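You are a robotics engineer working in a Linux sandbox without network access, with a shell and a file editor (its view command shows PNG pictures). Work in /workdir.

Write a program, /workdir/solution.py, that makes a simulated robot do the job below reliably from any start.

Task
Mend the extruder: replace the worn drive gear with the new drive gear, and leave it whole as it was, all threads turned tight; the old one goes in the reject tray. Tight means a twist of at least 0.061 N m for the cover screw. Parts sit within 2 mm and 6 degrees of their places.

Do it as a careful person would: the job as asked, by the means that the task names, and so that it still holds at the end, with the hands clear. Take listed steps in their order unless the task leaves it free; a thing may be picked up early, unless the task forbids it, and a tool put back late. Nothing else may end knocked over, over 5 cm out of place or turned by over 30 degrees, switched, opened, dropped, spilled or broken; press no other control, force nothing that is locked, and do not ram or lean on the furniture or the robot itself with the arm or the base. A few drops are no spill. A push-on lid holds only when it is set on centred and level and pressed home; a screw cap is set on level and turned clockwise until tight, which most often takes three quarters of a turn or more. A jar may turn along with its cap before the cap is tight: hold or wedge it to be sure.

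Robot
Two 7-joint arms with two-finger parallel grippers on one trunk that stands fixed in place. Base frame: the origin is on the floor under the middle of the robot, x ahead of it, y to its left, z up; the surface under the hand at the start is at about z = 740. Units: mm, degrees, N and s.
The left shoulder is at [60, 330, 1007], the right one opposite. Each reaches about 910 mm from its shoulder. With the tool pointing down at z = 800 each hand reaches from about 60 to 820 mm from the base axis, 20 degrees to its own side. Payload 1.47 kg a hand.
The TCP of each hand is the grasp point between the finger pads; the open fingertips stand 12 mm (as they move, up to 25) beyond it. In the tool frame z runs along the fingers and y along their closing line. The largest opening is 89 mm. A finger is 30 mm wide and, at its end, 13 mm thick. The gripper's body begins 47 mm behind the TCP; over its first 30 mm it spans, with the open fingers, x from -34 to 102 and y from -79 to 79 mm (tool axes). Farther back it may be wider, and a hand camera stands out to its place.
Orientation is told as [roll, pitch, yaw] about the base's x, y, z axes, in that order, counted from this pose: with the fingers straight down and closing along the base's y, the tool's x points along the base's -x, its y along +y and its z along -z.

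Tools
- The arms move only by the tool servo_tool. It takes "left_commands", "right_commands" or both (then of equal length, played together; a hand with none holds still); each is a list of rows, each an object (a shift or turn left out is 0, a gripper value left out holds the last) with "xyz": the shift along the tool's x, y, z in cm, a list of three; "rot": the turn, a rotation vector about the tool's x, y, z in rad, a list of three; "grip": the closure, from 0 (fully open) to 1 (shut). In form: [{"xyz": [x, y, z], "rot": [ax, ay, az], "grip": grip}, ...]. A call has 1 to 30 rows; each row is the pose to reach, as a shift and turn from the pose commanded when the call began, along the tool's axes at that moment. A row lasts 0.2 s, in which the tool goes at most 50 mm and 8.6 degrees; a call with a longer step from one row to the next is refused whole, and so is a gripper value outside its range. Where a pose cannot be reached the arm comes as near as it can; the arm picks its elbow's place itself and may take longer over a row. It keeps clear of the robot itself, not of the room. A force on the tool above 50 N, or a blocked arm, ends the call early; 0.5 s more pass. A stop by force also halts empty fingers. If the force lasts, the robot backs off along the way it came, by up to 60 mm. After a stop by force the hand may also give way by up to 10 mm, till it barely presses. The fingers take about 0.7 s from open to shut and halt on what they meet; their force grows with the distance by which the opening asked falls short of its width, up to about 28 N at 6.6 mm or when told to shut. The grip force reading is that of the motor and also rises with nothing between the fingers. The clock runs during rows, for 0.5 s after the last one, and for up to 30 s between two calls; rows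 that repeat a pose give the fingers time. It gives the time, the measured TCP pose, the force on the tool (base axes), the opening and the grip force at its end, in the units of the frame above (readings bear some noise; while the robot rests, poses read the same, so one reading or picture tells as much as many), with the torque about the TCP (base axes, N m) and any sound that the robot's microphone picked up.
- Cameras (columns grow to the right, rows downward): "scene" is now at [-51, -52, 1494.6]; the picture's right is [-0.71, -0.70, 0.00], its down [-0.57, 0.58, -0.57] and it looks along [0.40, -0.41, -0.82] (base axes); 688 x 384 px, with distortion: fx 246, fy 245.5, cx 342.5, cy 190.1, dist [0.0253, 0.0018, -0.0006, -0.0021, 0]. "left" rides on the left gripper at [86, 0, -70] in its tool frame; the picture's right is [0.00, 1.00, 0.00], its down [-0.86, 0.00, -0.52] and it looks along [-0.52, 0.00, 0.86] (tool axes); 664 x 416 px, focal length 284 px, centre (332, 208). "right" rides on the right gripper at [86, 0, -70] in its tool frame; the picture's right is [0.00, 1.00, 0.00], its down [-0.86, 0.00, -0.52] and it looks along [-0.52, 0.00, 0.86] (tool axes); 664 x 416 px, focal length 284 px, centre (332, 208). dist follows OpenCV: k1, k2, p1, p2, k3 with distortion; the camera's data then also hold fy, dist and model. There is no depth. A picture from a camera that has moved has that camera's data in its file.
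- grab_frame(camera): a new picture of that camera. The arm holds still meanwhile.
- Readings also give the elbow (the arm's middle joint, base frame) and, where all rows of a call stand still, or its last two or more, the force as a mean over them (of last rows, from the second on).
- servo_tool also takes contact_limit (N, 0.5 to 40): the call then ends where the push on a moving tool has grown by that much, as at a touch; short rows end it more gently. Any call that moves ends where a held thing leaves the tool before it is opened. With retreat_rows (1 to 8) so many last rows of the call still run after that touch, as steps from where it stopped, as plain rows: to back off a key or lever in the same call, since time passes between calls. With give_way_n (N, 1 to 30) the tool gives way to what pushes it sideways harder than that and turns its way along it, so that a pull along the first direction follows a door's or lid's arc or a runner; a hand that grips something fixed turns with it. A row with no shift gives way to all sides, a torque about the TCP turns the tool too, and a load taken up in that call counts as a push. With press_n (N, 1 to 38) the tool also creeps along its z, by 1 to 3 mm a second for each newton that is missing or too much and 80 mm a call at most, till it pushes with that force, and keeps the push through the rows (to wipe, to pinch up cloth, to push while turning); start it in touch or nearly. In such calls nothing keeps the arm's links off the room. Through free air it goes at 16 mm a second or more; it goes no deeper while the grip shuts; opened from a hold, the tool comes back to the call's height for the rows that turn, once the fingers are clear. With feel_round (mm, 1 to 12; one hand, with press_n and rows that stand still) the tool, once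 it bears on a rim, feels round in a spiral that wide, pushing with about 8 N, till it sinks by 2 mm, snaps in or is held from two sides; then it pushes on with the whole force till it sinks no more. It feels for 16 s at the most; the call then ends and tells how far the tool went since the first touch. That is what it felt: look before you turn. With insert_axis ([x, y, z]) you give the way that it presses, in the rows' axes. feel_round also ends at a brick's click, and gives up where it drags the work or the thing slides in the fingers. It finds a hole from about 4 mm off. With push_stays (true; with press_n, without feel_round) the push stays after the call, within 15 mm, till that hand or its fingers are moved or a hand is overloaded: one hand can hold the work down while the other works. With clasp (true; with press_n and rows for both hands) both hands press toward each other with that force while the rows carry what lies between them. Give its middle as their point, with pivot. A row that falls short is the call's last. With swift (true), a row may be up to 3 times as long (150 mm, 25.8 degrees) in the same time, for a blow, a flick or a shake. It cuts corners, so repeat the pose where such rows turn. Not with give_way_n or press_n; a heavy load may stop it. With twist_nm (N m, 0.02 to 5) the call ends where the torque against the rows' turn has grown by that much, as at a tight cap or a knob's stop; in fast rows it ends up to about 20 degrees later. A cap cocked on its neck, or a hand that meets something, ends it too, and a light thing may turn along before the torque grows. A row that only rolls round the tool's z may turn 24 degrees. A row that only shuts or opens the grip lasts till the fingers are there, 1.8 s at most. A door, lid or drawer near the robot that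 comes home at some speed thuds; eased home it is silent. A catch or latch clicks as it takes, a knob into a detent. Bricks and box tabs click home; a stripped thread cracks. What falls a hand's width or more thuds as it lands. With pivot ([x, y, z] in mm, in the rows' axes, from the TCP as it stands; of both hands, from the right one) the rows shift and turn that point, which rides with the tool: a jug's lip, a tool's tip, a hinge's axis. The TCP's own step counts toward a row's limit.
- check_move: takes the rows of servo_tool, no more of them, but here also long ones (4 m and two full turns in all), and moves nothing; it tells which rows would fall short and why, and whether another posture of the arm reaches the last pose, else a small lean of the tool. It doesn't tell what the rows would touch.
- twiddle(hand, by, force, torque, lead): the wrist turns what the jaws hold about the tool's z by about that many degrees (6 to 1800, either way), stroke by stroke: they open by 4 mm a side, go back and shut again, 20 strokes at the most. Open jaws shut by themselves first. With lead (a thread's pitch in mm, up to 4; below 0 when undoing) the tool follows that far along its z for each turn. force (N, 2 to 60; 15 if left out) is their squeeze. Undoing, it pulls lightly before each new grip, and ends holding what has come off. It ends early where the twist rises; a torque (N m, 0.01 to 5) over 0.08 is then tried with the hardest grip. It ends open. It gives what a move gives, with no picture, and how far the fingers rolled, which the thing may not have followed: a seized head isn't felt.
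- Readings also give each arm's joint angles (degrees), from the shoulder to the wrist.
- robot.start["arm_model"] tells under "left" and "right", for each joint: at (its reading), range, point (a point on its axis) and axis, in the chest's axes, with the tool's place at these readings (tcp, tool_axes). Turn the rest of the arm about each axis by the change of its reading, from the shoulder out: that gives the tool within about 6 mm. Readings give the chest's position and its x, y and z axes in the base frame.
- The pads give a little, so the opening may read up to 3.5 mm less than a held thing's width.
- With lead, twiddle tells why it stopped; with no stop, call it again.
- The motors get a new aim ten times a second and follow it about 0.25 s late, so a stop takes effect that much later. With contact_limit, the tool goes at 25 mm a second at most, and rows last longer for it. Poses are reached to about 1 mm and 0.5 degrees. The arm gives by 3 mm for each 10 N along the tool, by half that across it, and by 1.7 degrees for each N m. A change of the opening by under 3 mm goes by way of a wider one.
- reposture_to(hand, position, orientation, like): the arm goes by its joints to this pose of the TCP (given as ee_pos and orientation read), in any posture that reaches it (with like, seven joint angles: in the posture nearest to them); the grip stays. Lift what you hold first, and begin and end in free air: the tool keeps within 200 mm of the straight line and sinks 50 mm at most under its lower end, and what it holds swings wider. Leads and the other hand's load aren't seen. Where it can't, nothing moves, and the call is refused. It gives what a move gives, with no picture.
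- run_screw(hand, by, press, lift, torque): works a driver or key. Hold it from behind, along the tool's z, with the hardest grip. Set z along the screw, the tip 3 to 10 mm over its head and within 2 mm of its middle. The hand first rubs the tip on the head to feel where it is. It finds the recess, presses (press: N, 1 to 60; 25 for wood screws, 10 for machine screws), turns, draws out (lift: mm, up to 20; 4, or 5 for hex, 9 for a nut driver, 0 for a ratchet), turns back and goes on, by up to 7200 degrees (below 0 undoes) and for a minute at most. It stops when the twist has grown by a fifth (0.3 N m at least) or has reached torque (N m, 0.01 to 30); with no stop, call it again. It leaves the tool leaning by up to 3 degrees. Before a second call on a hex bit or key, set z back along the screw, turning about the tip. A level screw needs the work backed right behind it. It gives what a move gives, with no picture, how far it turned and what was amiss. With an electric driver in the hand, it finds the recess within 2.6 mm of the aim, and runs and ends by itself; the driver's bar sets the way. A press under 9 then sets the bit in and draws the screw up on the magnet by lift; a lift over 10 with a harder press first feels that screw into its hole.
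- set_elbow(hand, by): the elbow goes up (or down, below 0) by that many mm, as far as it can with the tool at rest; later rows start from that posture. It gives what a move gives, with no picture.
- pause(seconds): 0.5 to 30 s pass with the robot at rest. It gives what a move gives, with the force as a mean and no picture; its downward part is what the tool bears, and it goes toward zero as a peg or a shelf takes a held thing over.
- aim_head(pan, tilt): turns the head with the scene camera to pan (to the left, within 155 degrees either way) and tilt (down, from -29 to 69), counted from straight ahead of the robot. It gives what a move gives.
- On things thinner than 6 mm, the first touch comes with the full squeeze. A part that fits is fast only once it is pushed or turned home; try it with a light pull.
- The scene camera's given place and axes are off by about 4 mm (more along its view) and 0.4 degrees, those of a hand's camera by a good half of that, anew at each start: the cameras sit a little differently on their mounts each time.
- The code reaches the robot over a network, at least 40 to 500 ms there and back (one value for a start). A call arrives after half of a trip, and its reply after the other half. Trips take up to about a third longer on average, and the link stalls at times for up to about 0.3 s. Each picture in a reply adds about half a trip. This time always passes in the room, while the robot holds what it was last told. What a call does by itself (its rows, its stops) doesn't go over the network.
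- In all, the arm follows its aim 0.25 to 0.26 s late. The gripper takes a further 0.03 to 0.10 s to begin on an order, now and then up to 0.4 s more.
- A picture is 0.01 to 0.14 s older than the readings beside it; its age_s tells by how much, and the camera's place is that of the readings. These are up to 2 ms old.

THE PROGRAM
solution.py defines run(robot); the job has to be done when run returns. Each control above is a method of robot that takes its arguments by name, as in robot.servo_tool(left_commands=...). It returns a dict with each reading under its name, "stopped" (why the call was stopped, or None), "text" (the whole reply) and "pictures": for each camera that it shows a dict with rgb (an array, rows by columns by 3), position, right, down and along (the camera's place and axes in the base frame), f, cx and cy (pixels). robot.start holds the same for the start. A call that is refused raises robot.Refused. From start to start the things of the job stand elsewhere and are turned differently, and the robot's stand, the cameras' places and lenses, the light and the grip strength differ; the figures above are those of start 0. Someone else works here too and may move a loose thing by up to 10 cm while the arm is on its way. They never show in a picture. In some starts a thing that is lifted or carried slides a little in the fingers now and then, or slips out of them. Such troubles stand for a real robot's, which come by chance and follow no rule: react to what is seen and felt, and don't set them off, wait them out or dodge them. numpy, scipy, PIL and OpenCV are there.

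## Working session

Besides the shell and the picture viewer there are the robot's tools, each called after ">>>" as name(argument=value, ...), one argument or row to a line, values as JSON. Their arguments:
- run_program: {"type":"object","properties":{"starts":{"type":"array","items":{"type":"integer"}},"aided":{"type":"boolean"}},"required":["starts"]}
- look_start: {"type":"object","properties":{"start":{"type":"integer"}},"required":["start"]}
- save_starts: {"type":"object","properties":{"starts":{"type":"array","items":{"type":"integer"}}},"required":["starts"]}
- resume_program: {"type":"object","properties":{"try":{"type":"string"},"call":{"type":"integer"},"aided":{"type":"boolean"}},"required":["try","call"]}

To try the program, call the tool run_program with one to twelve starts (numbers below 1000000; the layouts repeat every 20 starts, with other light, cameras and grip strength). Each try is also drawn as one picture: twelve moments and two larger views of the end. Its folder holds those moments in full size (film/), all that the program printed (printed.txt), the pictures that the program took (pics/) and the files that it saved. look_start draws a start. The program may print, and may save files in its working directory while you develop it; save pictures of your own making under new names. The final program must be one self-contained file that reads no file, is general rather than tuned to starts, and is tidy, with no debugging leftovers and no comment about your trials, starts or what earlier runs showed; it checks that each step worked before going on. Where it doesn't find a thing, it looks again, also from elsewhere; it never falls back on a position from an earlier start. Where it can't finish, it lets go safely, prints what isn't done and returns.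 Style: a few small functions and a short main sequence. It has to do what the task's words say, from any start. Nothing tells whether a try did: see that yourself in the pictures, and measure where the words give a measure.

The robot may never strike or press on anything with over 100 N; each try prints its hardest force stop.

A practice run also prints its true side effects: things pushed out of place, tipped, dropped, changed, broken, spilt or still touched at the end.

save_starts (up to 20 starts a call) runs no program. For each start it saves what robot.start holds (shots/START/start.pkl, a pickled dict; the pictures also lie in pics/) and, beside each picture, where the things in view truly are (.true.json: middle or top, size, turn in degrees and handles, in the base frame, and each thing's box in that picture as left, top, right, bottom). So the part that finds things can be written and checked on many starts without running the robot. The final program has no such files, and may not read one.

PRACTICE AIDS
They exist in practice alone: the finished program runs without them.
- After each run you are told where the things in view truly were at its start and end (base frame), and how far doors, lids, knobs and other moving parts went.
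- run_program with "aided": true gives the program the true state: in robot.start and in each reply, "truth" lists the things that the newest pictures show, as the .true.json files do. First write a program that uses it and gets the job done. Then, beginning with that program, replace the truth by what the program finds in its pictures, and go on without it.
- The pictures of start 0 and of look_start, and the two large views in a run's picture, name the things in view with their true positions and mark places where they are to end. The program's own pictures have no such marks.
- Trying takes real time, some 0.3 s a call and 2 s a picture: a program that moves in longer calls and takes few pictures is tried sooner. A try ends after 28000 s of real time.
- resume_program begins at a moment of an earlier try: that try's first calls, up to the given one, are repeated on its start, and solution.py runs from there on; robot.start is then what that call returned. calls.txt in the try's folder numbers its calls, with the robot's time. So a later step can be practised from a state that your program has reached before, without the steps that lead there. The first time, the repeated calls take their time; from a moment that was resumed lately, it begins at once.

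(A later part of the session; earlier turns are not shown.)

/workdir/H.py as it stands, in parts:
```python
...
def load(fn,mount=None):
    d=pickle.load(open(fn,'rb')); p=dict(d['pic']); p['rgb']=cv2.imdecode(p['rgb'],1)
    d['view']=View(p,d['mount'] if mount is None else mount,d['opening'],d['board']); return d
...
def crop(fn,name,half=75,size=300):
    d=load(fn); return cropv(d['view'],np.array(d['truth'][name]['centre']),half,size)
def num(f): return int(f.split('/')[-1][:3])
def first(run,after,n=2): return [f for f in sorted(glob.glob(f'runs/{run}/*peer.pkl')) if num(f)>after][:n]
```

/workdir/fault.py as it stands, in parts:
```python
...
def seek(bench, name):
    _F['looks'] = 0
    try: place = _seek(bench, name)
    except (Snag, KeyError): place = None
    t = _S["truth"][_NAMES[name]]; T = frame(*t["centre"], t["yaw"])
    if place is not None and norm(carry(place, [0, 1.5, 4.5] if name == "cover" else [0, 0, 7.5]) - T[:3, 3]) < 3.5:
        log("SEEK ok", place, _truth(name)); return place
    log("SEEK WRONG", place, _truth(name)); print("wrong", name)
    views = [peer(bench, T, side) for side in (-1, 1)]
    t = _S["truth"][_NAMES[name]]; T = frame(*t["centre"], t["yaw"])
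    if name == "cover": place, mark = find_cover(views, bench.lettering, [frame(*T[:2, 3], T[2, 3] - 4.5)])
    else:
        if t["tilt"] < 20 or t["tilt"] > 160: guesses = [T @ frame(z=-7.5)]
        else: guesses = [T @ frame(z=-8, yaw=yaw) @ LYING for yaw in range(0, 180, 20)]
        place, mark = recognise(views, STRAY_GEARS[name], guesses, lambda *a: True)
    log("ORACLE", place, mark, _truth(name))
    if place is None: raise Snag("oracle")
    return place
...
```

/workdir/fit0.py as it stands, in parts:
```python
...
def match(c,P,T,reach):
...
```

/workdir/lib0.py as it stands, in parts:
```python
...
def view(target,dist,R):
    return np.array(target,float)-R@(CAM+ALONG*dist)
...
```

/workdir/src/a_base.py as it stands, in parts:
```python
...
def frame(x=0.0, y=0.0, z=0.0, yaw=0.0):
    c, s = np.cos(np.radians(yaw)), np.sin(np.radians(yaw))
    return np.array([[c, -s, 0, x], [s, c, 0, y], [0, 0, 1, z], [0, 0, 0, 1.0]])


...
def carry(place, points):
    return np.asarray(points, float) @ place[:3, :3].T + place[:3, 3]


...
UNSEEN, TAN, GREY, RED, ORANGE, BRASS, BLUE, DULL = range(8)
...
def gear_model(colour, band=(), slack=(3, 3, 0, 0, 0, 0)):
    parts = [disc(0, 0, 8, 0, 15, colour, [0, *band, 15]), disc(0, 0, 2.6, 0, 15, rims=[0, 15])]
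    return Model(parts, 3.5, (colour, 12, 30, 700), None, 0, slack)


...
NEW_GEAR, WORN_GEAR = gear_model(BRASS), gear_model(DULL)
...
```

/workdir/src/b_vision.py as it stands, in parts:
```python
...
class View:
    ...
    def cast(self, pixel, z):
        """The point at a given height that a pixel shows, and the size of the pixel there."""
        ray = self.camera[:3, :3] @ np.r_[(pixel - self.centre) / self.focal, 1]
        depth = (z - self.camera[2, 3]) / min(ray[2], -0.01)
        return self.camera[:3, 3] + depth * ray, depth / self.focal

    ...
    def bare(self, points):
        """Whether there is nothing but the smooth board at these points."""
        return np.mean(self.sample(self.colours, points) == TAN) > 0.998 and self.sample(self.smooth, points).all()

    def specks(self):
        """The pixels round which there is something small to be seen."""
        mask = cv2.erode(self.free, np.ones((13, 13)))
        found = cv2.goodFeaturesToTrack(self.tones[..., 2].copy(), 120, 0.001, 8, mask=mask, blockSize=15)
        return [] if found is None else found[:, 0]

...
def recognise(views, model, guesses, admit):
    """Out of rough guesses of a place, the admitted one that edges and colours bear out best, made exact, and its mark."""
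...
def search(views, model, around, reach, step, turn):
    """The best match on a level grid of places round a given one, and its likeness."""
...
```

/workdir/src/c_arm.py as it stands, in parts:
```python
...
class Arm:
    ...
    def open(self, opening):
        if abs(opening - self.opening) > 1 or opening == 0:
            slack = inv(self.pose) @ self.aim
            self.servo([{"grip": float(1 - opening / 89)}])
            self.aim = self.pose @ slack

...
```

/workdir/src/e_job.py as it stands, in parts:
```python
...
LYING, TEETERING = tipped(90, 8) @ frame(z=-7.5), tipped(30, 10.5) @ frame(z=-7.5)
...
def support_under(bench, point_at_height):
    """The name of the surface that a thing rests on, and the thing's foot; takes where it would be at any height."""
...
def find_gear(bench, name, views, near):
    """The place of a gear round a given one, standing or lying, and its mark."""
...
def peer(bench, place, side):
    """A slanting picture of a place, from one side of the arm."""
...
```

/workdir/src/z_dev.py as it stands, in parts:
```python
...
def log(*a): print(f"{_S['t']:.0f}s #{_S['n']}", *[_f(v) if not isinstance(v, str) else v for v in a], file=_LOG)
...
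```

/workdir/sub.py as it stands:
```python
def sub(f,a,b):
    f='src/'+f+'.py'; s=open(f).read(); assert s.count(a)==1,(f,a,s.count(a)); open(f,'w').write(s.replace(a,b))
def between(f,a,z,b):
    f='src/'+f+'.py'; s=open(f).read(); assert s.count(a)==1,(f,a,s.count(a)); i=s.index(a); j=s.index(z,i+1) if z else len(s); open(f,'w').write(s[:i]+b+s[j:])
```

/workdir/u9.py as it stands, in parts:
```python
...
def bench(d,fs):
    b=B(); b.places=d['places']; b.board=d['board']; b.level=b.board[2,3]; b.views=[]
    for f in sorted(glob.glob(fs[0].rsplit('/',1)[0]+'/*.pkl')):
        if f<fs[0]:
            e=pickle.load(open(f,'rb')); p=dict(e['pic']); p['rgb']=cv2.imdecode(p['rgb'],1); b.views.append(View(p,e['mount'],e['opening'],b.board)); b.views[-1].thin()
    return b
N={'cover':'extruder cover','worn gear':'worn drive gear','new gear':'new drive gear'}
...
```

>>> run_program(
  starts=[20,23,26,29,34,39,42,43],
  aided=true,
)

```text
start 20: the program ran to its end; ended at 986 s after 358 calls; force stops 0; side effects: none; picture: runs/031_start20/film.png
truly, at the start (base frame, mm): extruder middle [323.0, -150.0, 786.0], turned -37.0 degrees; extruder cover middle [324.0, -148.0, 824.0], turned -37.0 degrees; new drive gear middle [447.0, -142.0, 755.0], turned -79.0 degrees; reject top [464.0, -318.0, 752.0], turned -91.0 degrees; extruder kit board middle [388.0, -117.0, 770.0], turned -91.0 degrees; hex screwdriver middle [324.0, -306.0, 809.0], turned -91.0 degrees; reject tray middle [464.0, -318.0, 759.0], turned -91.0 degrees; extruder leaflet middle [713.0, -151.0, 873.0], turned -99.0 degrees
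truly, at the end (base frame, mm): extruder middle [323.0, -148.0, 786.0], turned -36.0 degrees; extruder cover middle [324.0, -147.0, 824.0], turned -35.0 degrees; cover screw middle [335.0, -131.0, 828.0], turned 101.0 degrees; worn drive gear middle [463.0, -318.0, 759.0], turned -2.0 degrees; reject top [464.0, -318.0, 752.0], turned -91.0 degrees; extruder kit board middle [388.0, -117.0, 770.0], turned -91.0 degrees; hex screwdriver middle [324.0, -306.0, 809.0], turned -91.0 degrees; reject tray middle [464.0, -318.0, 759.0], turned -91.0 degrees; extruder leaflet middle [713.0, -151.0, 873.0], turned -99.0 degrees
snags 6

start 23: the program ran to its end; ended at 1572 s after 409 calls; force stops 0; side effects: ex worn was dropped, not set down; picture: runs/031_start23/film.png
truly, at the start (base frame, mm): extruder middle [468.0, -54.0, 786.0], turned -106.0 degrees; extruder cover middle [469.0, -55.0, 824.0], turned -106.0 degrees; new drive gear middle [340.0, -147.0, 755.0], turned 67.0 degrees; cover screw middle [488.0, -60.0, 823.0], turned -106.0 degrees; reject top [507.0, -295.0, 752.0], turned -90.0 degrees; hex screwdriver middle [367.0, -285.0, 809.0], turned -90.0 degrees; reject tray middle [507.0, -295.0, 759.0], turned -90.0 degrees; extruder kit board middle [427.0, -95.0, 770.0], turned -90.0 degrees; extruder leaflet middle [737.0, -25.0, 873.0], turned -97.0 degrees
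truly, at the end (base frame, mm): extruder middle [469.0, -54.0, 786.0], turned -106.0 degrees; extruder cover middle [396.0, 137.0, 752.0], turned 130.0 degrees; new drive gear middle [340.0, -147.0, 755.0], turned 67.0 degrees; cover screw middle [381.0, 124.0, 758.0], turned -68.0 degrees; worn drive gear middle [384.0, -269.0, 756.0], turned -104.0 degrees; reject top [507.0, -295.0, 752.0], turned -90.0 degrees; hex screwdriver middle [367.0, -285.0, 809.0], turned -90.0 degrees; reject tray middle [507.0, -295.0, 759.0], turned -90.0 degrees; extruder kit board middle [427.0, -95.0, 770.0], turned -90.0 degrees; extruder leaflet middle [737.0, -25.0, 873.0], turned -97.0 degrees
wrong worn gear
wrong worn gear
wrong worn gear
wrong worn gear
wrong worn gear
wrong worn gear
wrong worn gear
Not done (no arm has a clear way there): putting the worn gear in the tray; fitting the new gear; putting the cover back; t
snags 9

start 26: the program ran to its end; ended at 1011 s after 401 calls; force stops 0; side effects: none; picture: runs/031_start26/film.png
truly, at the start (base frame, mm): extruder middle [461.0, 42.0, 787.0], turned -94.0 degrees; extruder cover middle [462.0, 42.0, 825.0], turned -94.0 degrees; new drive gear middle [339.0, 104.0, 755.0], turned -58.0 degrees; cover screw middle [482.0, 40.0, 824.0], turned -94.0 degrees; reject top [469.0, -83.0, 752.0], turned 1.0 degrees; hex screwdriver middle [373.0, -257.0, 809.0], turned -92.0 degrees; reject tray middle [469.0, -83.0, 759.0], turned 1.0 degrees; extruder kit board middle [438.0, -69.0, 770.0], turned -92.0 degrees
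truly, at the end (base frame, mm): extruder middle [463.0, 43.0, 787.0], turned -94.0 degrees; extruder cover middle [464.0, 43.0, 825.0], turned -94.0 degrees; cover screw middle [483.0, 41.0, 829.0], turned 38.0 degrees; worn drive gear middle [469.0, -82.0, 759.0], turned -125.0 degrees; reject top [469.0, -83.0, 752.0], turned 1.0 degrees; reject tray middle [469.0, -83.0, 759.0], turned 1.0 degrees; extruder kit board middle [438.0, -69.0, 770.0], turned -92.0 degrees; hex screwdriver middle [373.0, -257.0, 809.0], turned -92.0 degrees; extruder leaflet middle [785.0, -86.0, 873.0], turned -77.0 degrees
wrong worn gear
snags 5

start 29: the program ran to its end; ended at 1207 s after 514 calls; force stops 0; side effects: none; picture: runs/031_start29/film.png
truly, at the start (base frame, mm): extruder middle [536.0, 47.0, 786.0], turned -72.0 degrees; extruder cover middle [537.0, 48.0, 824.0], turned -72.0 degrees; new drive gear middle [464.0, 336.0, 755.0], turned -10.0 degrees; cover screw middle [556.0, 54.0, 823.0], turned -72.0 degrees; reject top [640.0, -109.0, 752.0], turned -90.0 degrees; hex screwdriver middle [500.0, -99.0, 809.0], turned -90.0 degrees; reject tray middle [640.0, -109.0, 759.0], turned -90.0 degrees; extruder kit board middle [560.0, 91.0, 770.0], turned -90.0 degrees
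truly, at the end (base frame, mm): extruder middle [537.0, 50.0, 786.0], turned -69.0 degrees; extruder cover middle [538.0, 51.0, 824.0], turned -69.0 degrees; cover screw middle [550.0, 65.0, 832.0], turned -145.0 degrees; worn drive gear middle [643.0, -110.0, 760.0], turned -109.0 degrees; reject top [640.0, -109.0, 752.0], turned -90.0 degrees; extruder kit board middle [560.0, 91.0, 770.0], turned -90.0 degrees; hex screwdriver middle [500.0, -99.0, 809.0], turned -90.0 degrees; reject tray middle [640.0, -109.0, 759.0], turned -90.0 degrees; extruder leaflet middle [874.0, 76.0, 873.0], turned -96.0 degrees
Not done (the fingertips have not found the cover): t
snags 15

start 34: the program ran to its end; ended at 784 s after 292 calls; force stops 0; side effects: none; picture: runs/031_start34/film.png
truly, at the start (base frame, mm): extruder middle [428.0, -61.0, 786.0], turned -78.0 degrees; extruder cover middle [430.0, -61.0, 824.0], turned -78.0 degrees; new drive gear middle [326.0, 115.0, 755.0], turned 67.0 degrees; cover screw middle [449.0, -57.0, 823.0], turned -78.0 degrees; reject top [269.0, -127.0, 752.0], turned 24.0 degrees; hex screwdriver middle [329.0, -299.0, 809.0], turned -89.0 degrees; extruder kit board middle [385.0, -108.0, 770.0], turned -89.0 degrees; reject tray middle [269.0, -127.0, 759.0], turned 24.0 degrees; extruder leaflet middle [733.0, -169.0, 873.0], turned -84.0 degrees
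truly, at the end (base frame, mm): extruder middle [430.0, -62.0, 786.0], turned -79.0 degrees; extruder cover middle [432.0, -61.0, 824.0], turned -79.0 degrees; new drive gear middle [430.0, -62.0, 812.0], turned 144.0 degrees; cover screw middle [450.0, -58.0, 828.0], turned -13.0 degrees; worn drive gear middle [267.0, -126.0, 759.0], turned -27.0 degrees; reject top [269.0, -127.0, 752.0], turned 24.0 degrees; extruder kit board middle [385.0, -108.0, 770.0], turned -89.0 degrees; reject tray middle [269.0, -127.0, 759.0], turned 24.0 degrees; hex screwdriver middle [329.0, -299.0, 809.0], turned -89.0 degrees; extruder leaflet middle [733.0, -169.0, 873.0], turned -84.0 degrees
snags 5

start 39: the program ran to its end; ended at 1271 s after 318 calls; force stops 0; side effects: none; picture: runs/031_start39/film.png
truly, at the start (base frame, mm): extruder middle [508.0, 144.0, 786.0], turned -129.0 degrees; extruder cover middle [509.0, 143.0, 824.0], turned -129.0 degrees; new drive gear middle [344.0, 225.0, 755.0], turned -176.0 degrees; cover screw middle [524.0, 131.0, 823.0], turned -129.0 degrees; reject top [346.0, 93.0, 752.0], turned 141.0 degrees; hex screwdriver middle [378.0, -123.0, 809.0], turned -92.0 degrees; extruder kit board middle [446.0, 64.0, 770.0], turned -92.0 degrees; reject tray middle [346.0, 93.0, 759.0], turned 141.0 degrees
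truly, at the end (base frame, mm): extruder middle [508.0, 143.0, 786.0], turned -129.0 degrees; extruder cover middle [433.0, -198.0, 752.0], turned 104.0 degrees; new drive gear middle [344.0, 225.0, 755.0], turned -176.0 degrees; cover screw middle [497.0, 14.0, 751.0], turned -92.0 degrees; worn drive gear middle [347.0, -128.0, 756.0], turned -91.0 degrees; reject top [346.0, 93.0, 752.0], turned 141.0 degrees; hex screwdriver middle [378.0, -123.0, 809.0], turned -92.0 degrees; reject tray middle [346.0, 93.0, 759.0], turned 141.0 degrees; extruder kit board middle [446.0, 64.0, 770.0], turned -92.0 degrees
wrong worn gear
wrong worn gear
wrong worn gear
wrong worn gear
wrong worn gear
Not done (no arm has a clear way there): putting the worn gear in the tray; fitting the new gear; putting the cover back; t
snags 9

start 42: the program ran to its end; ended at 718 s after 305 calls; force stops 0; side effects: none; picture: runs/031_start42/film.png
truly, at the start (base frame, mm): extruder middle [437.0, 26.0, 786.0], turned -64.0 degrees; extruder cover middle [439.0, 26.0, 824.0], turned -64.0 degrees; new drive gear middle [253.0, 117.0, 755.0], turned 148.0 degrees; cover screw middle [456.0, 35.0, 823.0], turned -64.0 degrees; reject top [465.0, -171.0, 752.0], turned -91.0 degrees; hex screwdriver middle [325.0, -160.0, 809.0], turned -91.0 degrees; reject tray middle [465.0, -171.0, 759.0], turned -91.0 degrees; extruder kit board middle [387.0, 30.0, 770.0], turned -91.0 degrees; extruder leaflet middle [679.0, 24.0, 873.0], turned -90.0 degrees
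truly, at the end (base frame, mm): extruder middle [437.0, 26.0, 786.0], turned -64.0 degrees; extruder cover middle [439.0, 26.0, 824.0], turned -64.0 degrees; cover screw middle [456.0, 35.0, 828.0], turned -27.0 degrees; worn drive gear middle [465.0, -170.0, 759.0], turned -180.0 degrees; reject top [465.0, -171.0, 752.0], turned -91.0 degrees; extruder kit board middle [387.0, 30.0, 770.0], turned -91.0 degrees; extruder leaflet middle [679.0, 24.0, 873.0], turned -90.0 degrees; hex screwdriver middle [325.0, -160.0, 809.0], turned -91.0 degrees; reject tray middle [465.0, -171.0, 759.0], turned -91.0 degrees
snags 6

start 43: the program ran to its end; ended at 826 s after 326 calls; force stops 0; side effects: none; picture: runs/031_start43/film.png
truly, at the start (base frame, mm): extruder middle [468.0, -54.0, 786.0], turned -106.0 degrees; extruder cover middle [469.0, -54.0, 824.0], turned -106.0 degrees; new drive gear middle [340.0, -147.0, 755.0], turned 67.0 degrees; cover screw middle [488.0, -60.0, 823.0], turned -106.0 degrees; reject top [507.0, -294.0, 752.0], turned -90.0 degrees; hex screwdriver middle [367.0, -285.0, 809.0], turned -90.0 degrees; reject tray middle [507.0, -294.0, 759.0], turned -90.0 degrees; extruder kit board middle [427.0, -95.0, 770.0], turned -90.0 degrees; extruder leaflet middle [737.0, -24.0, 873.0], turned -97.0 degrees
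truly, at the end (base frame, mm): extruder middle [469.0, -54.0, 786.0], turned -106.0 degrees; extruder cover middle [470.0, -55.0, 824.0], turned -106.0 degrees; new drive gear middle [469.0, -54.0, 812.0], turned 94.0 degrees; cover screw middle [489.0, -60.0, 828.0], turned -142.0 degrees; worn drive gear middle [507.0, -296.0, 759.0], turned -158.0 degrees; reject top [507.0, -294.0, 752.0], turned -90.0 degrees; extruder kit board middle [427.0, -95.0, 770.0], turned -90.0 degrees; extruder leaflet middle [737.0, -24.0, 873.0], turned -97.0 degrees; hex screwdriver middle [367.0, -285.0, 809.0], turned -90.0 degrees; reject tray middle [507.0, -294.0, 759.0], turned -90.0 degrees
snags 4
```

```bash
cd /workdir; for s in 20 23 26 29 34 39 42 43; do echo "== $s"; grep -E "FAULT|SNAG|SEEK|ORACLE|examine|=====|sweep" runs/031_start$s/log.txt | sed 's/   */ /g; s/\.0,/,/g; s/\.0\]/]/g' | cut -c1-150 | grep -v "=====" | head -34; done
```

```text
== 20
265s #57 FAULT cover [ 323.1 -149.1 836.3 -35.4 0.1]
268s #59 SNAG the right arm was stopped: the held thing left the tool
286s #69 examine cover -> ([ 322.4 -148.8 820.9 -34.4 0.7] 0.78) T[324, -147, 824]-35.0/0 (23.0)
286s #69 SEEK ok [ 322.4 -148.8 820.9 -34.4 0.7] T[324, -147, 824]-35.0/0
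405s #127 FAULT worn gear [ 379.9 -216.1 842.1 -19.8 0.4]
407s #129 SNAG the left arm was stopped: the held thing left the tool
422s #139 examine worn gear -> ([ 379.8 -216.7 747.6 -0. 1.2] 0.43) T[380, -216, 755]-19.0/0 (70.2)
462s #147 examine worn gear -> ([ 379.2 -216.6 748.7 -0. 2.8] 0.43) T[380, -216, 755]-19.0/0 (108.9)
462s #147 SEEK ok [ 379.2 -216.6 748.7 -0. 2.8] T[380, -216, 755]-19.0/0
515s #160 SNAG the worn gear is not between the fingers
537s #170 examine worn gear -> ([ 359.6 -274.8 747.8 0. 0.4] 0.49) T[360, -274, 755]-52.0/0 (63.0)
580s #178 examine worn gear -> ([ 361.9 -275.5 748.9 0.4 10.9] 0.42) T[360, -274, 755]-52.0/0 (86.8)
580s #178 SEEK ok [ 361.9 -275.5 748.9 0.4 10.9] T[360, -274, 755]-52.0/0
626s #189 SNAG the fingers have met something over the worn gear
644s #200 examine worn gear -> ([ 359.9 -275.2 750.3 0. 1.7] 0.47) T[360, -274, 755]-52.0/0 (59.5)
688s #208 examine worn gear -> ([ 359.6 -274.9 749.4 0. 0.5] 0.48) T[360, -274, 755]-52.0/0 (65.3)
688s #208 SEEK ok [ 359.6 -274.9 749.4 0. 0.5] T[360, -274, 755]-52.0/0
788s #248 FAULT new gear [ 448.6 -143. 765.7 -36.1 0.1]
790s #250 SNAG the left arm was stopped: the held thing left the tool
808s #260 examine new gear -> ([ 448.3 -143.4 747.2 -0. 1. ] 0.73) T[449, -143, 755]-85.0/0 (18.0)
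808s #260 SEEK ok [ 448.3 -143.4 747.2 -0. 1. ] T[449, -143, 755]-85.0/0
881s #301 FAULT cover [436. 114.8 761.8 5.6 0.2]
883s #303 SNAG the left arm was stopped: the held thing left the tool
904s #313 examine cover -> ([435.5 116.9 747.5 6.1 0.6] 0.96) T[436, 119, 752]6.0/0 (27.0)
904s #313 SEEK ok [435.5 116.9 747.5 6.1 0.6] T[436, 119, 752]6.0/0
== 23
289s #58 FAULT cover [ 454.6 9.2 853.3 -106.2 0.1]
292s #60 SNAG the left arm was stopped: the held thing left the tool
313s #70 examine cover -> ([ 454. 8.2 758.4 -100.3 1.5] 0.83) T[455, 8, 764]-100.0/0 (26.7)
313s #70 SEEK ok [ 454. 8.2 758.4 -100.3 1.5] T[455, 8, 764]-100.0/0
437s #125 FAULT worn gear [ 472.1 -76.9 845. -105.6 0. ]
439s #127 SNAG the right arm was stopped: the held thing left the tool
462s #137 examine worn gear -> ([452.1 -50.3 799.8 -0.1 4.6] 0.16) T[384, -269, 756]-104.0/90 (57.6)
494s #145 examine worn gear -> ([ 496.5 -106.5 766.9 -4.2 88.5] 0.17) T[384, -269, 756]-104.0/90 (56.1)
530s #153 examine worn gear -> ([457. -81.4 764.8 246.1 -83.3] 0.24) T[384, -269, 756]-104.0/90 (83.2)
576s #161 examine worn gear -> ([478.3 -40.9 765.7 80.3 89.9] 0.19) T[384, -269, 756]-104.0/90 (64.2)
576s #161 SEEK WRONG None T[384, -269, 756]-104.0/90
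618s #169 ORACLE [ 383. -269.3 753.3 -6.5 86.2] 0.30 T[384, -269, 756]-104.0/90
618s #169 SNAG no arm has a clear way there
641s #177 examine worn gear -> ([ 392.4 -278.8 755.5 -59.1 -85.9] 0.21) T[384, -269, 756]-104.0/90 (49.5)
673s #185 examine worn gear -> ([ 382.9 -267.9 755.1 -4.4 84.2] 0.28) T[384, -269, 756]-104.0/90 (55.6)
710s #193 examine worn gear -> ([ 243.6 -364.2 737.8 -0. 3.1] 0.10) T[384, -269, 756]-104.0/90 (59.4)
743s #201 examine worn gear -> ([ 385.8 -272.9 756.7 259.1 -89. ] 0.26) T[384, -269, 756]-104.0/90 (50.5)
743s #201 SEEK WRONG None T[384, -269, 756]-104.0/90
780s #209 ORACLE [ 390.1 -253.6 757.3 76. -84.9] 0.13 T[384, -269, 756]-104.0/90
780s #209 SNAG no arm has a clear way there
802s #217 examine worn gear -> ([ 387.6 -274.3 754.3 -82.9 -88.7] 0.22) T[384, -269, 756]-104.0/90 (34.7)
838s #225 examine worn gear -> ([ 378.2 -267.5 754.1 23.7 87. ] 0.13) T[384, -269, 756]-104.0/90 (57.5)
880s #233 examine worn gear -> ([ 387.5 -278.4 753.8 -88.7 -87.1] 0.19) T[384, -269, 756]-104.0/90 (44.1)
911s #241 examine worn gear -> ([ 518.5 -247.8 754. 61.2 89. ] 0.17) T[384, -269, 756]-104.0/90 (36.9)
911s #241 SEEK WRONG None T[384, -269, 756]-104.0/90
946s #249 ORACLE [ 386.2 -263.3 756.3 75.9 -87.6] 0.31 T[384, -269, 756]-104.0/90
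946s #249 SNAG no arm has a clear way there
968s #257 examine worn gear -> ([ 382.5 -269.1 753.6 -4.7 89.8] 0.32) T[384, -269, 756]-104.0/90 (33.4)
1002s #265 examine worn gear -> ([ 389.7 -268.7 743.6 0.1 6.5] 0.22) T[384, -269, 756]-104.0/90 (34.2)
1034s #273 examine worn gear -> ([ 382.7 -268.5 753.5 -6. 88.4] 0.30) T[384, -269, 756]-104.0/90 (40.1)
1067s #281 examine worn gear -> ([ 383.3 -269.5 752.3 -3.8 85.2] 0.28) T[384, -269, 756]-104.0/90 (37.9)
1067s #281 SEEK WRONG None T[384, -269, 756]-104.0/90
1096s #289 ORACLE [ 377.7 -267.3 754.1 -19.7 84.4] 0.31 T[384, -269, 756]-104.0/90
1096s #289 SNAG no arm has a clear way there
== 26
174s #55 SNAG the screw has not come loose: the grip shut on nothing
328s #98 FAULT cover [387.5 -5.9 857.7 -94.2 0.2]
330s #100 SNAG the left arm was stopped: the held thing left the tool
346s #110 examine cover -> ([383.3 -6.2 752.6 -92.7 11.8] 0.82) T[384, -6, 759]-93.0/13 (19.8)
346s #110 SEEK ok [383.3 -6.2 752.6 -92.7 11.8] T[384, -6, 759]-93.0/13
419s #151 FAULT worn gear [462.6 45.7 823.3 -93.8 0.1]
421s #153 SNAG the left arm was stopped: the held thing left the tool
440s #163 examine worn gear -> ([463.4 45.7 811.6 257.9 -88.2] 0.41) T[465, 53, 813]-19.0/89 (59.0)
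480s #171 examine worn gear -> ([463. 45.4 813.5 257.6 -83.4] 0.38) T[465, 53, 813]-19.0/89 (52.8)
515s #179 examine worn gear -> ([463.3 46.3 812.4 78.5 86.9] 0.38) T[465, 53, 813]-19.0/89 (99.7)
561s #187 examine worn gear -> ([472.7 51. 813.8 162.4 81. ] 0.35) T[465, 53, 813]-19.0/89 (73.0)
561s #187 SEEK WRONG None T[465, 53, 813]-19.0/89
607s #195 ORACLE [463.8 46.2 811.9 79.4 87.2] 0.39 T[465, 53, 813]-19.0/89
639s #212 sweep_off -> None (38.5)
653s #220 examine worn gear -> ([479.3 98.1 762.4 0.3 10.1] 0.27) T[478, 100, 770]-125.0/1 (61.8)
693s #228 examine worn gear -> ([477.8 100.8 761.4 0. 2.3] 0.51) T[478, 100, 770]-125.0/1 (67.8)
693s #228 SEEK ok [477.8 100.8 761.4 0. 2.3] T[478, 100, 770]-125.0/1
780s #269 FAULT new gear [339.8 105.7 768.9 -93.8 0.2]
782s #271 SNAG the left arm was stopped: the held thing left the tool
800s #281 examine new gear -> ([340.1 106.2 746.8 -0. 2.8] 0.70) T[340, 106, 755]-51.0/0 (18.6)
800s #281 SEEK ok [340.1 106.2 746.8 -0. 2.8] T[340, 106, 755]-51.0/0
900s #339 FAULT cover [510.6 210.3 812.3 87.6 0.1]
902s #341 SNAG the left arm was stopped: the held thing left the tool
920s #351 examine cover -> ([512.1 209.7 747.5 91.8 0.8] 0.81) T[511, 210, 752]92.0/0 (20.6)
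920s #351 SEEK ok [512.1 209.7 747.5 91.8 0.8] T[511, 210, 752]92.0/0
== 29
298s #73 FAULT cover [534.7 50. 833.7 -71.5 0.1]
300s #75 SNAG the left arm was stopped: the held thing left the tool
320s #86 examine cover -> ([535.1 49.5 822.1 -70.2 6.4] 0.91) T[536, 50, 827]-70.0/6 (22.8)
320s #86 SEEK ok [535.1 49.5 822.1 -70.2 6.4] T[536, 50, 827]-70.0/6
392s #124 FAULT worn gear [537.2 50.1 826.2 -69.2 0.1]
394s #126 SNAG the left arm was stopped: the held thing left the tool
413s #136 examine worn gear -> ([537. 52.9 811. -84.8 -89.6] 0.49) T[536, 60, 812]5.0/90 (33.6)
445s #144 examine worn gear -> ([535.1 52.3 810.8 -82.9 -84.7] 0.41) T[536, 60, 812]5.0/90 (74.1)
445s #144 SEEK ok [535.1 52.3 810.8 -82.9 -84.7] T[536, 60, 812]5.0/90
490s #160 sweep_off -> None (44.2)
505s #168 examine worn gear -> ([459.4 127.1 753.5 261.6 -89. ] 0.56) T[461, 134, 756]171.0/90 (75.8)
544s #176 examine worn gear -> ([460.1 126.2 753.4 262.4 -88.5] 0.41) T[461, 134, 756]171.0/90 (54.3)
544s #176 SEEK ok [460.1 126.2 753.4 262.4 -88.5] T[461, 134, 756]171.0/90
544s #176 SNAG no arm has a clear way there
584s #184 examine worn gear -> ([459.6 126.4 754.3 260.6 -88. ] 0.60) T[461, 134, 756]171.0/90 (70.1)
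584s #184 SEEK ok [459.6 126.4 754.3 260.6 -88. ] T[461, 134, 756]171.0/90
682s #222 examine worn gear -> ([ 649.2 -113. 758.5 160.4 89.7] 0.44) T[643, -110, 760]-109.0/90 (48.0)
713s #230 examine worn gear -> ([ 649.6 -112.5 757.9 160.9 88.9] 0.43) T[643, -110, 760]-109.0/90 (54.7)
713s #230 SEEK ok [ 649.6 -112.5 757.9 160.9 88.9] T[643, -110, 760]-109.0/90
772s #249 FAULT new gear [468.6 325.8 849.4 -30.7 0.1]
774s #251 SNAG the left arm was stopped: the held thing left the tool
794s #261 examine new gear -> ([468.8 324.9 745.3 -0. 4. ] 0.50) T[467, 325, 755]-31.0/0 (18.2)
814s #269 examine new gear -> ([466.8 324.7 746.5 -0. 2.8] 0.71) T[467, 325, 755]-31.0/0 (24.0)
814s #269 SEEK ok [466.8 324.7 746.5 -0. 2.8] T[467, 325, 755]-31.0/0
844s #283 SNAG the new gear is not between the fingers
844s #284 SNAG the left arm was stopped: stopped in row 2 (left hand): the held thing left the tool; the commanded pose is now the measured one
866s #294 examine new gear -> ([469. 328. 745.6 -0. 1.4] 0.69) T[469, 328, 755]-45.0/0 (20.4)
866s #294 SEEK ok [469. 328. 745.6 -0. 1.4] T[469, 328, 755]-45.0/0
968s #354 FAULT cover [629.1 201.3 857. -32.3 0.1]
971s #356 SNAG the left arm was stopped: the held thing left the tool
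990s #366 examine cover -> ([629.2 200.7 747.4 -33.6 0.9] 0.88) T[630, 203, 752]-34.0/0 (19.9)
990s #366 SEEK ok [629.2 200.7 747.4 -33.6 0.9] T[630, 203, 752]-34.0/0
1063s #408 SNAG the fingertips have not found the cover
1081s #421 SNAG the fingertips have not found the cover
== 34
286s #56 FAULT cover [422.1 18.2 855.7 -78.5 0.2]
289s #58 SNAG the right arm was stopped: the held thing left the tool
308s #68 examine cover -> ([422.5 17.7 752.9 -73. 16.2] 0.87) T[423, 19, 759]-73.0/18 (23.6)
308s #68 SEEK ok [422.5 17.7 752.9 -73. 16.2] T[423, 19, 759]-73.0/18
340s #81 SNAG the right arm was stopped: stopped in row 3 (right hand): the held thing left the tool; the commanded pose is now the measured one
361s #91 examine cover -> ([423.2 13.8 753.1 -80.4 17.2] 0.92) T[424, 15, 759]-80.0/19 (23.4)
361s #91 SEEK ok [423.2 13.8 753.1 -80.4 17.2] T[424, 15, 759]-80.0/19
446s #131 FAULT worn gear [431. -62.3 824.6 -78.9 0.2]
449s #133 SNAG the right arm was stopped: the held thing left the tool
470s #143 examine worn gear -> ([430.7 -62.9 814.3 -78.4 18.2] 0.52) T[430, -65, 822]-78.0/23 (52.2)
470s #143 SEEK ok [430.7 -62.9 814.3 -78.4 18.2] T[430, -65, 822]-78.0/23
568s #184 FAULT new gear [ 327.4 114.9 770.4 -159.4 0. ]
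570s #186 SNAG the right arm was stopped: the held thing left the tool
592s #196 examine new gear -> ([326.6 114.9 746.5 -0. 2.2] 0.69) T[326, 115, 755]63.0/0 (22.0)
592s #196 SEEK ok [326.6 114.9 746.5 -0. 2.2] T[326, 115, 755]63.0/0
666s #234 FAULT cover [ 411.3 -323.8 764.3 -0.1 0.3]
669s #236 SNAG the right arm was stopped: the held thing left the tool
693s #247 examine cover -> ([ 410.9 -323.5 747.4 -0.1 0.3] 0.92) T[411, -322, 752]0.0/0 (41.5)
693s #247 SEEK ok [ 410.9 -323.5 747.4 -0.1 0.3] T[411, -322, 752]0.0/0
== 39
274s #59 FAULT cover [ 494.7 53.4 850.6 -129.1 0.2]
276s #61 SNAG the right arm was stopped: the held thing left the tool
293s #71 examine cover -> ([ 493.5 53.2 755.5 -126.1 18.2] 0.85) T[495, 52, 759]-126.0/17 (21.4)
293s #71 SEEK ok [ 493.5 53.2 755.5 -126.1 18.2] T[495, 52, 759]-126.0/17
368s #114 FAULT worn gear [ 437.5 121.5 847. -128.3 0.1]
370s #116 SNAG the right arm was stopped: the held thing left the tool
388s #126 examine worn gear -> ([493.4 6.2 755.6 261.9 -84.8] 0.26) T[347, -128, 756]-91.0/90 (42.1)
426s #134 examine worn gear -> ([466. 172.5 756. 140.9 81. ] 0.26) T[347, -128, 756]-91.0/90 (84.2)
462s #142 examine worn gear -> ([495.4 6.9 755.3 261.3 -80.3] 0.35) T[347, -128, 756]-91.0/90 (93.1)
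506s #150 examine worn gear -> ([492.8 6.1 755.6 264.6 -89.2] 0.27) T[347, -128, 756]-91.0/90 (54.7)
506s #150 SEEK WRONG None T[347, -128, 756]-91.0/90
539s #158 ORACLE [ 334. -128. 756.8 178.4 -87.6] 0.39 T[347, -128, 756]-91.0/90
539s #158 SNAG no arm has a clear way there
559s #166 examine worn gear -> ([ 338.6 -129. 755.5 -0.3 87.1] 0.40) T[347, -128, 756]-91.0/90 (65.6)
602s #174 examine worn gear -> ([ 333.9 -128.1 757.4 179.7 -88.4] 0.42) T[347, -128, 756]-91.0/90 (96.5)
602s #174 SEEK WRONG [ 333.9 -128.1 757.4 179.7 -88.4] T[347, -128, 756]-91.0/90
648s #182 ORACLE [ 339.1 -128.5 755.8 -6.9 86. ] 0.38 T[347, -128, 756]-91.0/90
648s #182 SNAG no arm has a clear way there
668s #190 examine worn gear -> ([ 338.8 -128.7 755.4 -0.1 87.4] 0.42) T[347, -128, 756]-91.0/90 (56.3)
715s #198 examine worn gear -> ([ 352.8 -128.9 756. 168.9 87.2] 0.54) T[347, -128, 756]-91.0/90 (63.7)
715s #198 SEEK ok [ 352.8 -128.9 756. 168.9 87.2] T[347, -128, 756]-91.0/90
715s #198 SNAG no arm has a clear way there
759s #206 examine worn gear -> ([ 352.7 -129.1 755.1 169.1 86.6] 0.43) T[347, -128, 756]-91.0/90 (69.9)
803s #214 examine worn gear -> ([ 339. -128.9 755.2 0.6 84.7] 0.38) T[347, -128, 756]-91.0/90 (51.3)
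840s #222 examine worn gear -> ([ 352.3 -128.9 755.3 167.6 84.5] 0.43) T[347, -128, 756]-91.0/90 (33.7)
869s #230 examine worn gear -> ([ 338.9 -129. 754.9 -0.2 84.8] 0.42) T[347, -128, 756]-91.0/90 (46.5)
869s #230 SEEK ok [ 338.9 -129. 754.9 -0.2 84.8] T[347, -128, 756]-91.0/90
869s #230 SNAG no arm has a clear way there
909s #238 examine worn gear -> ([ 338.3 -128.5 755.4 179.5 -86. ] 0.33) T[347, -128, 756]-91.0/90 (48.1)
947s #246 examine worn gear -> ([ 348.5 -128.9 754.7 -4.1 -83.8] 0.45) T[347, -128, 756]-91.0/90 (53.9)
947s #246 SEEK WRONG [ 348.5 -128.9 754.7 -4.1 -83.8] T[347, -128, 756]-91.0/90
989s #254 ORACLE [ 334.1 -128.7 755.4 178.4 -89.5] 0.33 T[347, -128, 756]-91.0/90
989s #254 SNAG no arm has a clear way there
1007s #262 examine worn gear -> ([ 339. -129.4 756.4 -0.2 88.3] 0.44) T[347, -128, 756]-91.0/90 (42.0)
== 42
250s #55 FAULT cover [438. 25.7 839.1 -64.9 0.2]
252s #57 SNAG the right arm was stopped: the held thing left the tool
269s #67 examine cover -> ([438.1 25.4 822.2 -64.6 1.6] 0.80) T[439, 26, 824]-64.0/0 (22.1)
269s #67 SEEK ok [438.1 25.4 822.2 -64.6 1.6] T[439, 26, 824]-64.0/0
291s #76 SNAG the cover is not between the fingers
312s #88 examine cover -> ([432.9 22.8 822.3 -63.4 5.2] 0.84) T[434, 23, 827]-63.0/6 (24.1)
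312s #88 SEEK ok [432.9 22.8 822.3 -63.4 5.2] T[434, 23, 827]-63.0/6
384s #126 FAULT worn gear [437.8 25.4 834.3 -64.6 0.2]
386s #128 SNAG the right arm was stopped: the held thing left the tool
406s #138 examine worn gear -> ([437.8 25.6 805.6 -0. 0.8] 0.54) T[437, 26, 813]-63.0/0 (60.3)
406s #138 SEEK ok [437.8 25.6 805.6 -0. 0.8] T[437, 26, 813]-63.0/0
494s #181 FAULT new gear [253.7 117.2 836.2 -64.6 0.2]
497s #183 SNAG the right arm was stopped: the held thing left the tool
513s #193 examine new gear -> ([254.2 116.6 747.2 0. 1.7] 0.63) T[254, 117, 755]155.0/0 (24.3)
513s #193 SEEK ok [254.2 116.6 747.2 0. 1.7] T[254, 117, 755]155.0/0
617s #247 FAULT cover [385.1 158.6 765.7 66.3 0.2]
620s #249 SNAG the left arm was stopped: the held thing left the tool
620s #250 SNAG the left arm was stopped: stopped in row 2 (left hand): the held thing left the tool; the commanded pose is now the measured one
639s #261 examine cover -> ([385.1 157.8 747.4 66.1 1.4] 0.86) T[384, 159, 752]66.0/0 (39.0)
639s #261 SEEK ok [385.1 157.8 747.4 66.1 1.4] T[384, 159, 752]66.0/0
== 43
285s #57 FAULT cover [ 467.6 -50.8 838.1 -106.8 0.1]
287s #59 SNAG the left arm was stopped: the held thing left the tool
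307s #70 examine cover -> ([ 469. -50.9 822. -103.9 5.1] 0.79) T[470, -52, 827]-104.0/6 (21.1)
307s #70 SEEK ok [ 469. -50.9 822. -103.9 5.1] T[470, -52, 827]-104.0/6
422s #128 FAULT worn gear [ 480.5 -119.8 844.5 -105.9 0.2]
425s #130 SNAG the right arm was stopped: the held thing left the tool
445s #140 examine worn gear -> ([ 480.4 -118.7 758.7 -0. 1.6] 0.48) T[481, -119, 767]-108.0/0 (70.1)
480s #148 examine worn gear -> ([ 479.9 -119.2 760.5 0. 2.2] 0.47) T[481, -119, 767]-108.0/0 (71.1)
480s #148 SEEK ok [ 479.9 -119.2 760.5 0. 2.2] T[481, -119, 767]-108.0/0
578s #191 FAULT new gear [ 339. -147.2 774.5 -105.9 0.2]
580s #193 SNAG the right arm was stopped: the held thing left the tool
601s #203 examine new gear -> ([ 338. -147.4 746.8 0. 2.4] 0.69) T[339, -148, 755]59.0/0 (26.0)
601s #203 SEEK ok [ 338. -147.4 746.8 0. 2.4] T[339, -148, 755]59.0/0
706s #266 FAULT cover [ 452.7 189.6 803.4 -143.9 0.2]
709s #268 SNAG the left arm was stopped: the held thing left the tool
727s #278 examine cover -> ([ 453.6 188.9 747.3 -142. 0.4] 0.88) T[455, 187, 752]-142.0/0 (24.5)
727s #278 SEEK ok [ 453.6 188.9 747.3 -142. 0.4] T[455, 187, 752]-142.0/0
```

```bash
cd /workdir && cat u9.py; cat > v7.py <<'EOF'
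exec(open('H.py').read())
cases=[('031_start20',129),('031_start20',160),('031_start43',130),('031_start26',153),('031_start29',160),('031_start39',158),('031_start23',169),('031_start42',128)]
rows=[]
for run,after in cases:
    fs=first(run,after)
    rows.append(np.vstack([crop(f,'worn drive gear',25,190) for f in fs]))
cv2.imwrite('o.png',np.hstack(rows)[...,::-1])
EOF
python v7.py
```

```text
exec(open('H.py').read())
class B: pass
def bench(d,fs):
    b=B(); b.places=d['places']; b.board=d['board']; b.level=b.board[2,3]; b.views=[]
    for f in sorted(glob.glob(fs[0].rsplit('/',1)[0]+'/*.pkl')):
        if f<fs[0]:
            e=pickle.load(open(f,'rb')); p=dict(e['pic']); p['rgb']=cv2.imdecode(p['rgb'],1); b.views.append(View(p,e['mount'],e['opening'],b.board)); b.views[-1].thin()
    return b
N={'cover':'extruder cover','worn gear':'worn drive gear','new gear':'new drive gear'}
def one(a):
    run,after,name=a; fs=first(run,after); ds=[load(f) for f in fs]; V=[d['view'] for d in ds]; d=ds[-1]; lev=d['board'][2,3]; T=d['truth'][N[name]]; near=d['places'][name]
    if name=='cover':
        c=load(sorted(glob.glob(f'runs/{run}/*track.pkl'))[0]); face=d.get('lettering'); face=c['view'].shades(c['places']['extruder']@frame(z=72),LETTERED) if face is None else face
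        t=time.time(); P,mark=find_cover(V,face,[frame(*near[:2,3],lev+z) for z in (0,4,8,12,16,72,76,80)]); mid=[0,1.5,4.5]
    else:
        b=bench(d,fs); t=time.time(); P,mark=find_gear(b,name,V,near); mid=[0,0,7.5]
    return f"{run} {after} {name[:3]} T{T['centre'][2]}/{T['tilt']} {mark:.2f} "+(f"{carry(P,mid)-T['centre']} t{np.degrees(np.arccos(P[2,2])):.0f} {time.time()-t:.0f}s" if P is not None else '')
if __name__=='__main__':
    from multiprocessing import Pool
    L=[]
    for r in sorted(glob.glob('runs/'+sys.argv[1])):
        for m in re.finditer(r'#(\d+) FAULT (cover|\w+ gear)',open(r+'/log.txt').read()):
            if re.search(sys.argv[2],m[2]) and len(first(r[5:],int(m[1])))==2: L.append((r[5:],int(m[1]),m[2]))
    for o in Pool(2).map(one,L): print(o)
```

View /workdir/o.png

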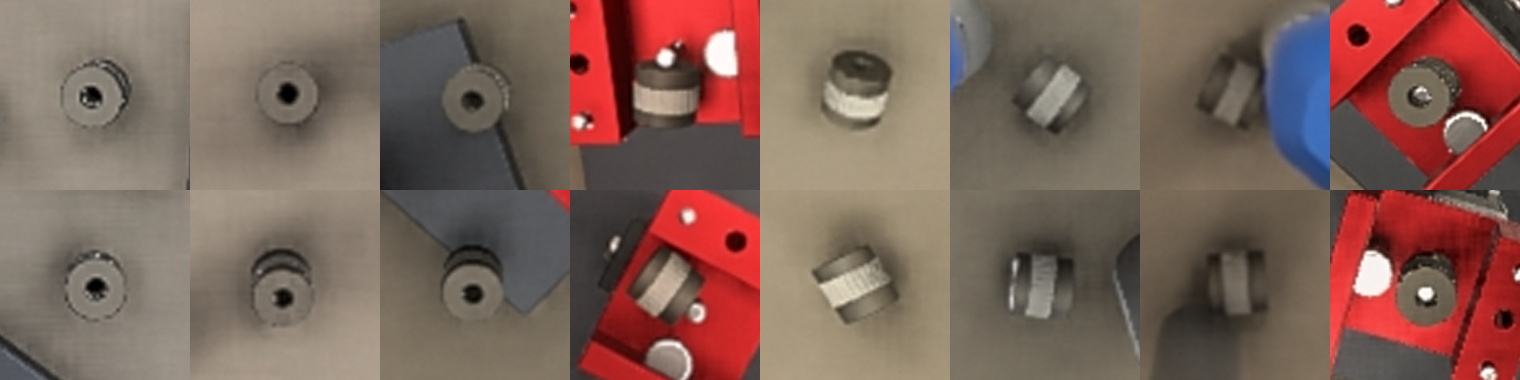

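```bash
cd /workdir && cat > ed.py <<'EOF'
from sub import *
between('a_base','STRAY_GEARS =','TRAY =','''ASKEW = (2, 2, 2, 5, 5, 0)
STRAY_GEARS = {"new gear": [gear_model(BRASS, (), ASKEW)] * 2,
               "worn gear": [gear_model(DULL, (), ASKEW), gear_model(DULL, (5, 11.3), ASKEW)]}
''')
between('e_job','def find_gear(','def peer','''def find_gear(bench, name, views, near):
    """The place of a gear round a given one, standing or lying, and its mark."""
    def admit(place):
        """On the board, the dull gear can only be where the board was once bare."""
        points = carry(place, WORN_GEAR.spots)
        if name == "new gear" or support_under(bench, lambda z: points.mean(0))[0] in ("extruder", "tray"):
            return True
        return any(view.bare(points) for view in bench.views)

    feet = [bench.places["extruder"] @ frame(z=z) for z in (56, 60, 64, 68)]
    feet += [support_under(bench, lambda z: view.cast(pixel, z + 11)[0])[1] for view in views for pixel in view.specks()]
    feet = [foot for foot in feet if norm((foot - near)[:2, 3]) < 150]
    guesses = [feet, [foot @ frame(yaw=yaw) @ LYING for foot in feet for yaw in range(0, 180, 20)]]
    return max((recognise(views, *kind, admit) for kind in zip(STRAY_GEARS[name], guesses)), key=lambda match: match[1])


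''')
EOF
python ed.py; sed -i 's/place, mark = recognise(views, STRAY_GEARS\[name\], guesses/place, mark = recognise(views, STRAY_GEARS[name][len(guesses) > 1], guesses/' fault.py
cat > w1.py <<'EOF'
exec(open('u9.py').read().split("def one")[0])
def one(a):
    run,n,name=a; fs=[f for f in sorted(glob.glob(f'runs/{run}/*peer.pkl')) if num(f)<=n][-2:]; ds=[load(f) for f in fs]; V=[d['view'] for d in ds]; d=ds[-1]; T=d['truth'][N[name]]
    P=[v.camera[:3,3] for v in V]; near=frame(*(ds[0]['pose'][:3,3]+ds[1]['pose'][:3,3])/2)
    b=bench(d,fs); t=time.time(); P,mark=find_gear(b,name,V,near); mid=[0,0,7.5]
    return f"{run[4:]} {n} d{norm(near[:2,3]-T['centre'][:2]):.0f} T{T['centre'][2]:.0f}/{T['tilt']} {mark:.2f} "+(f"{carry(P,mid)-T['centre']} t{np.degrees(np.arccos(P[2,2])):.0f} {time.time()-t:.0f}s" if P is not None else '')
if __name__=='__main__':
    from multiprocessing import Pool
    L=[]
    for r in sorted(glob.glob('runs/'+sys.argv[1])):
        L+=[(r[5:],int(m[1]),m[2]) for m in re.finditer(r'#(\d+) examine (\w+ gear)',open(r+'/log.txt').read()) if re.search(sys.argv[2],m[2])][:int(sys.argv[3])]
    for o in Pool(2).map(one,L,1): print(re.sub(' +',' ',o))
EOF
OMP_NUM_THREADS=1 timeout 570 python w1.py '031_*' worn 6
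```

```text
start20 139 d26 T755/0 0.43 [-0.1 -0.5 -1.5] t2 20s
start20 147 d25 T755/0 0.50 [-0.4 -0.4 0.7] t2 19s
start20 170 d46 T755/0 0.62 [-0.4 -0.7 0.4] t1 20s
start20 178 d26 T755/0 0.51 [-0.5 -0.4 -0.2] t1 18s
start20 200 d1 T755/0 0.52 [-0.3 -0.9 2.4] t1 23s
start20 208 d1 T755/0 0.56 [-0.4 -0.6 1.3] t1 21s
start23 137 d191 T756/90 0.16 [ 68.5 219. 52.6] t4 17s
start23 145 d200 T756/90 0.17 [119.9 161.3 11.1] t89 19s
start23 153 d165 T756/90 0.24 [ 76. 194.4 8. ] t97 22s
start23 161 d319 T756/90 0.20 [ 96.5 235.6 7. ] t92 19s
start23 177 d2 T756/90 0.21 [ 4.5 -3.4 -1. ] t94 13s
start23 185 d42 T756/90 0.28 [ 6.3 -0. -0.2] t84 18s
start26 163 d32 T813/89 0.41 [-0.1 0.1 -1.6] t92 27s
start26 171 d23 T813/89 0.39 [-0.4 -0.3 -0.3] t97 27s
start26 179 d41 T813/89 0.45 [-0.2 -0.3 0.3] t8 26s
start26 187 d24 T813/89 0.36 [-0.1 -0.7 -0.9] t1 29s
start26 220 d62 T770/1 0.47 [ 0.5 0.3 -1.6] t1 25s
start26 228 d7 T770/1 0.55 [-0.3 0.1 -1.2] t3 22s
start29 136 d30 T812/90 0.49 [ 0.3 0.4 -1. ] t90 17s
start29 144 d23 T812/90 0.41 [-1.8 -0.2 -1.9] t95 16s
start29 168 d87 T756/90 0.56 [-0.5 0.5 -2.6] t91 13s
start29 176 d25 T756/90 0.41 [ 0.1 -0.4 -2.8] t92 15s
start29 184 d8 T756/90 0.60 [-0.2 -0.2 -1.9] t92 15s
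start29 222 d4 T760/90 0.44 [-0.9 -0.6 -1.5] t90 12s
start34 143 d45 T822/23 0.37 [ 0.3 -0.8 -1.7] t7 24s
start39 126 d240 T756/90 0.26 [147.4 141.6 -1. ] t95 29s
start39 134 d178 T756/90 0.22 [142.2 142.5 -0.2] t86 19s
start39 142 d239 T756/90 0.35 [149.6 142.2 -1.9] t100 26s
start39 150 d176 T756/90 0.28 [143.7 142.1 -1.9] t5 17s
start39 166 d13 T756/90 0.40 [-0.9 -1.1 -0.1] t87 28s
start39 174 d9 T756/90 0.42 [-5.6 -0.1 1.2] t92 28s
start42 138 d22 T813/0 0.66 [ 0.9 -0.3 -0. ] t0 25s
start43 140 d25 T767/0 0.61 [-0.7 0.1 -0.8] t2 19s
start43 148 d2 T767/0 0.57 [-1. -0.2 -0.1] t3 21s
```

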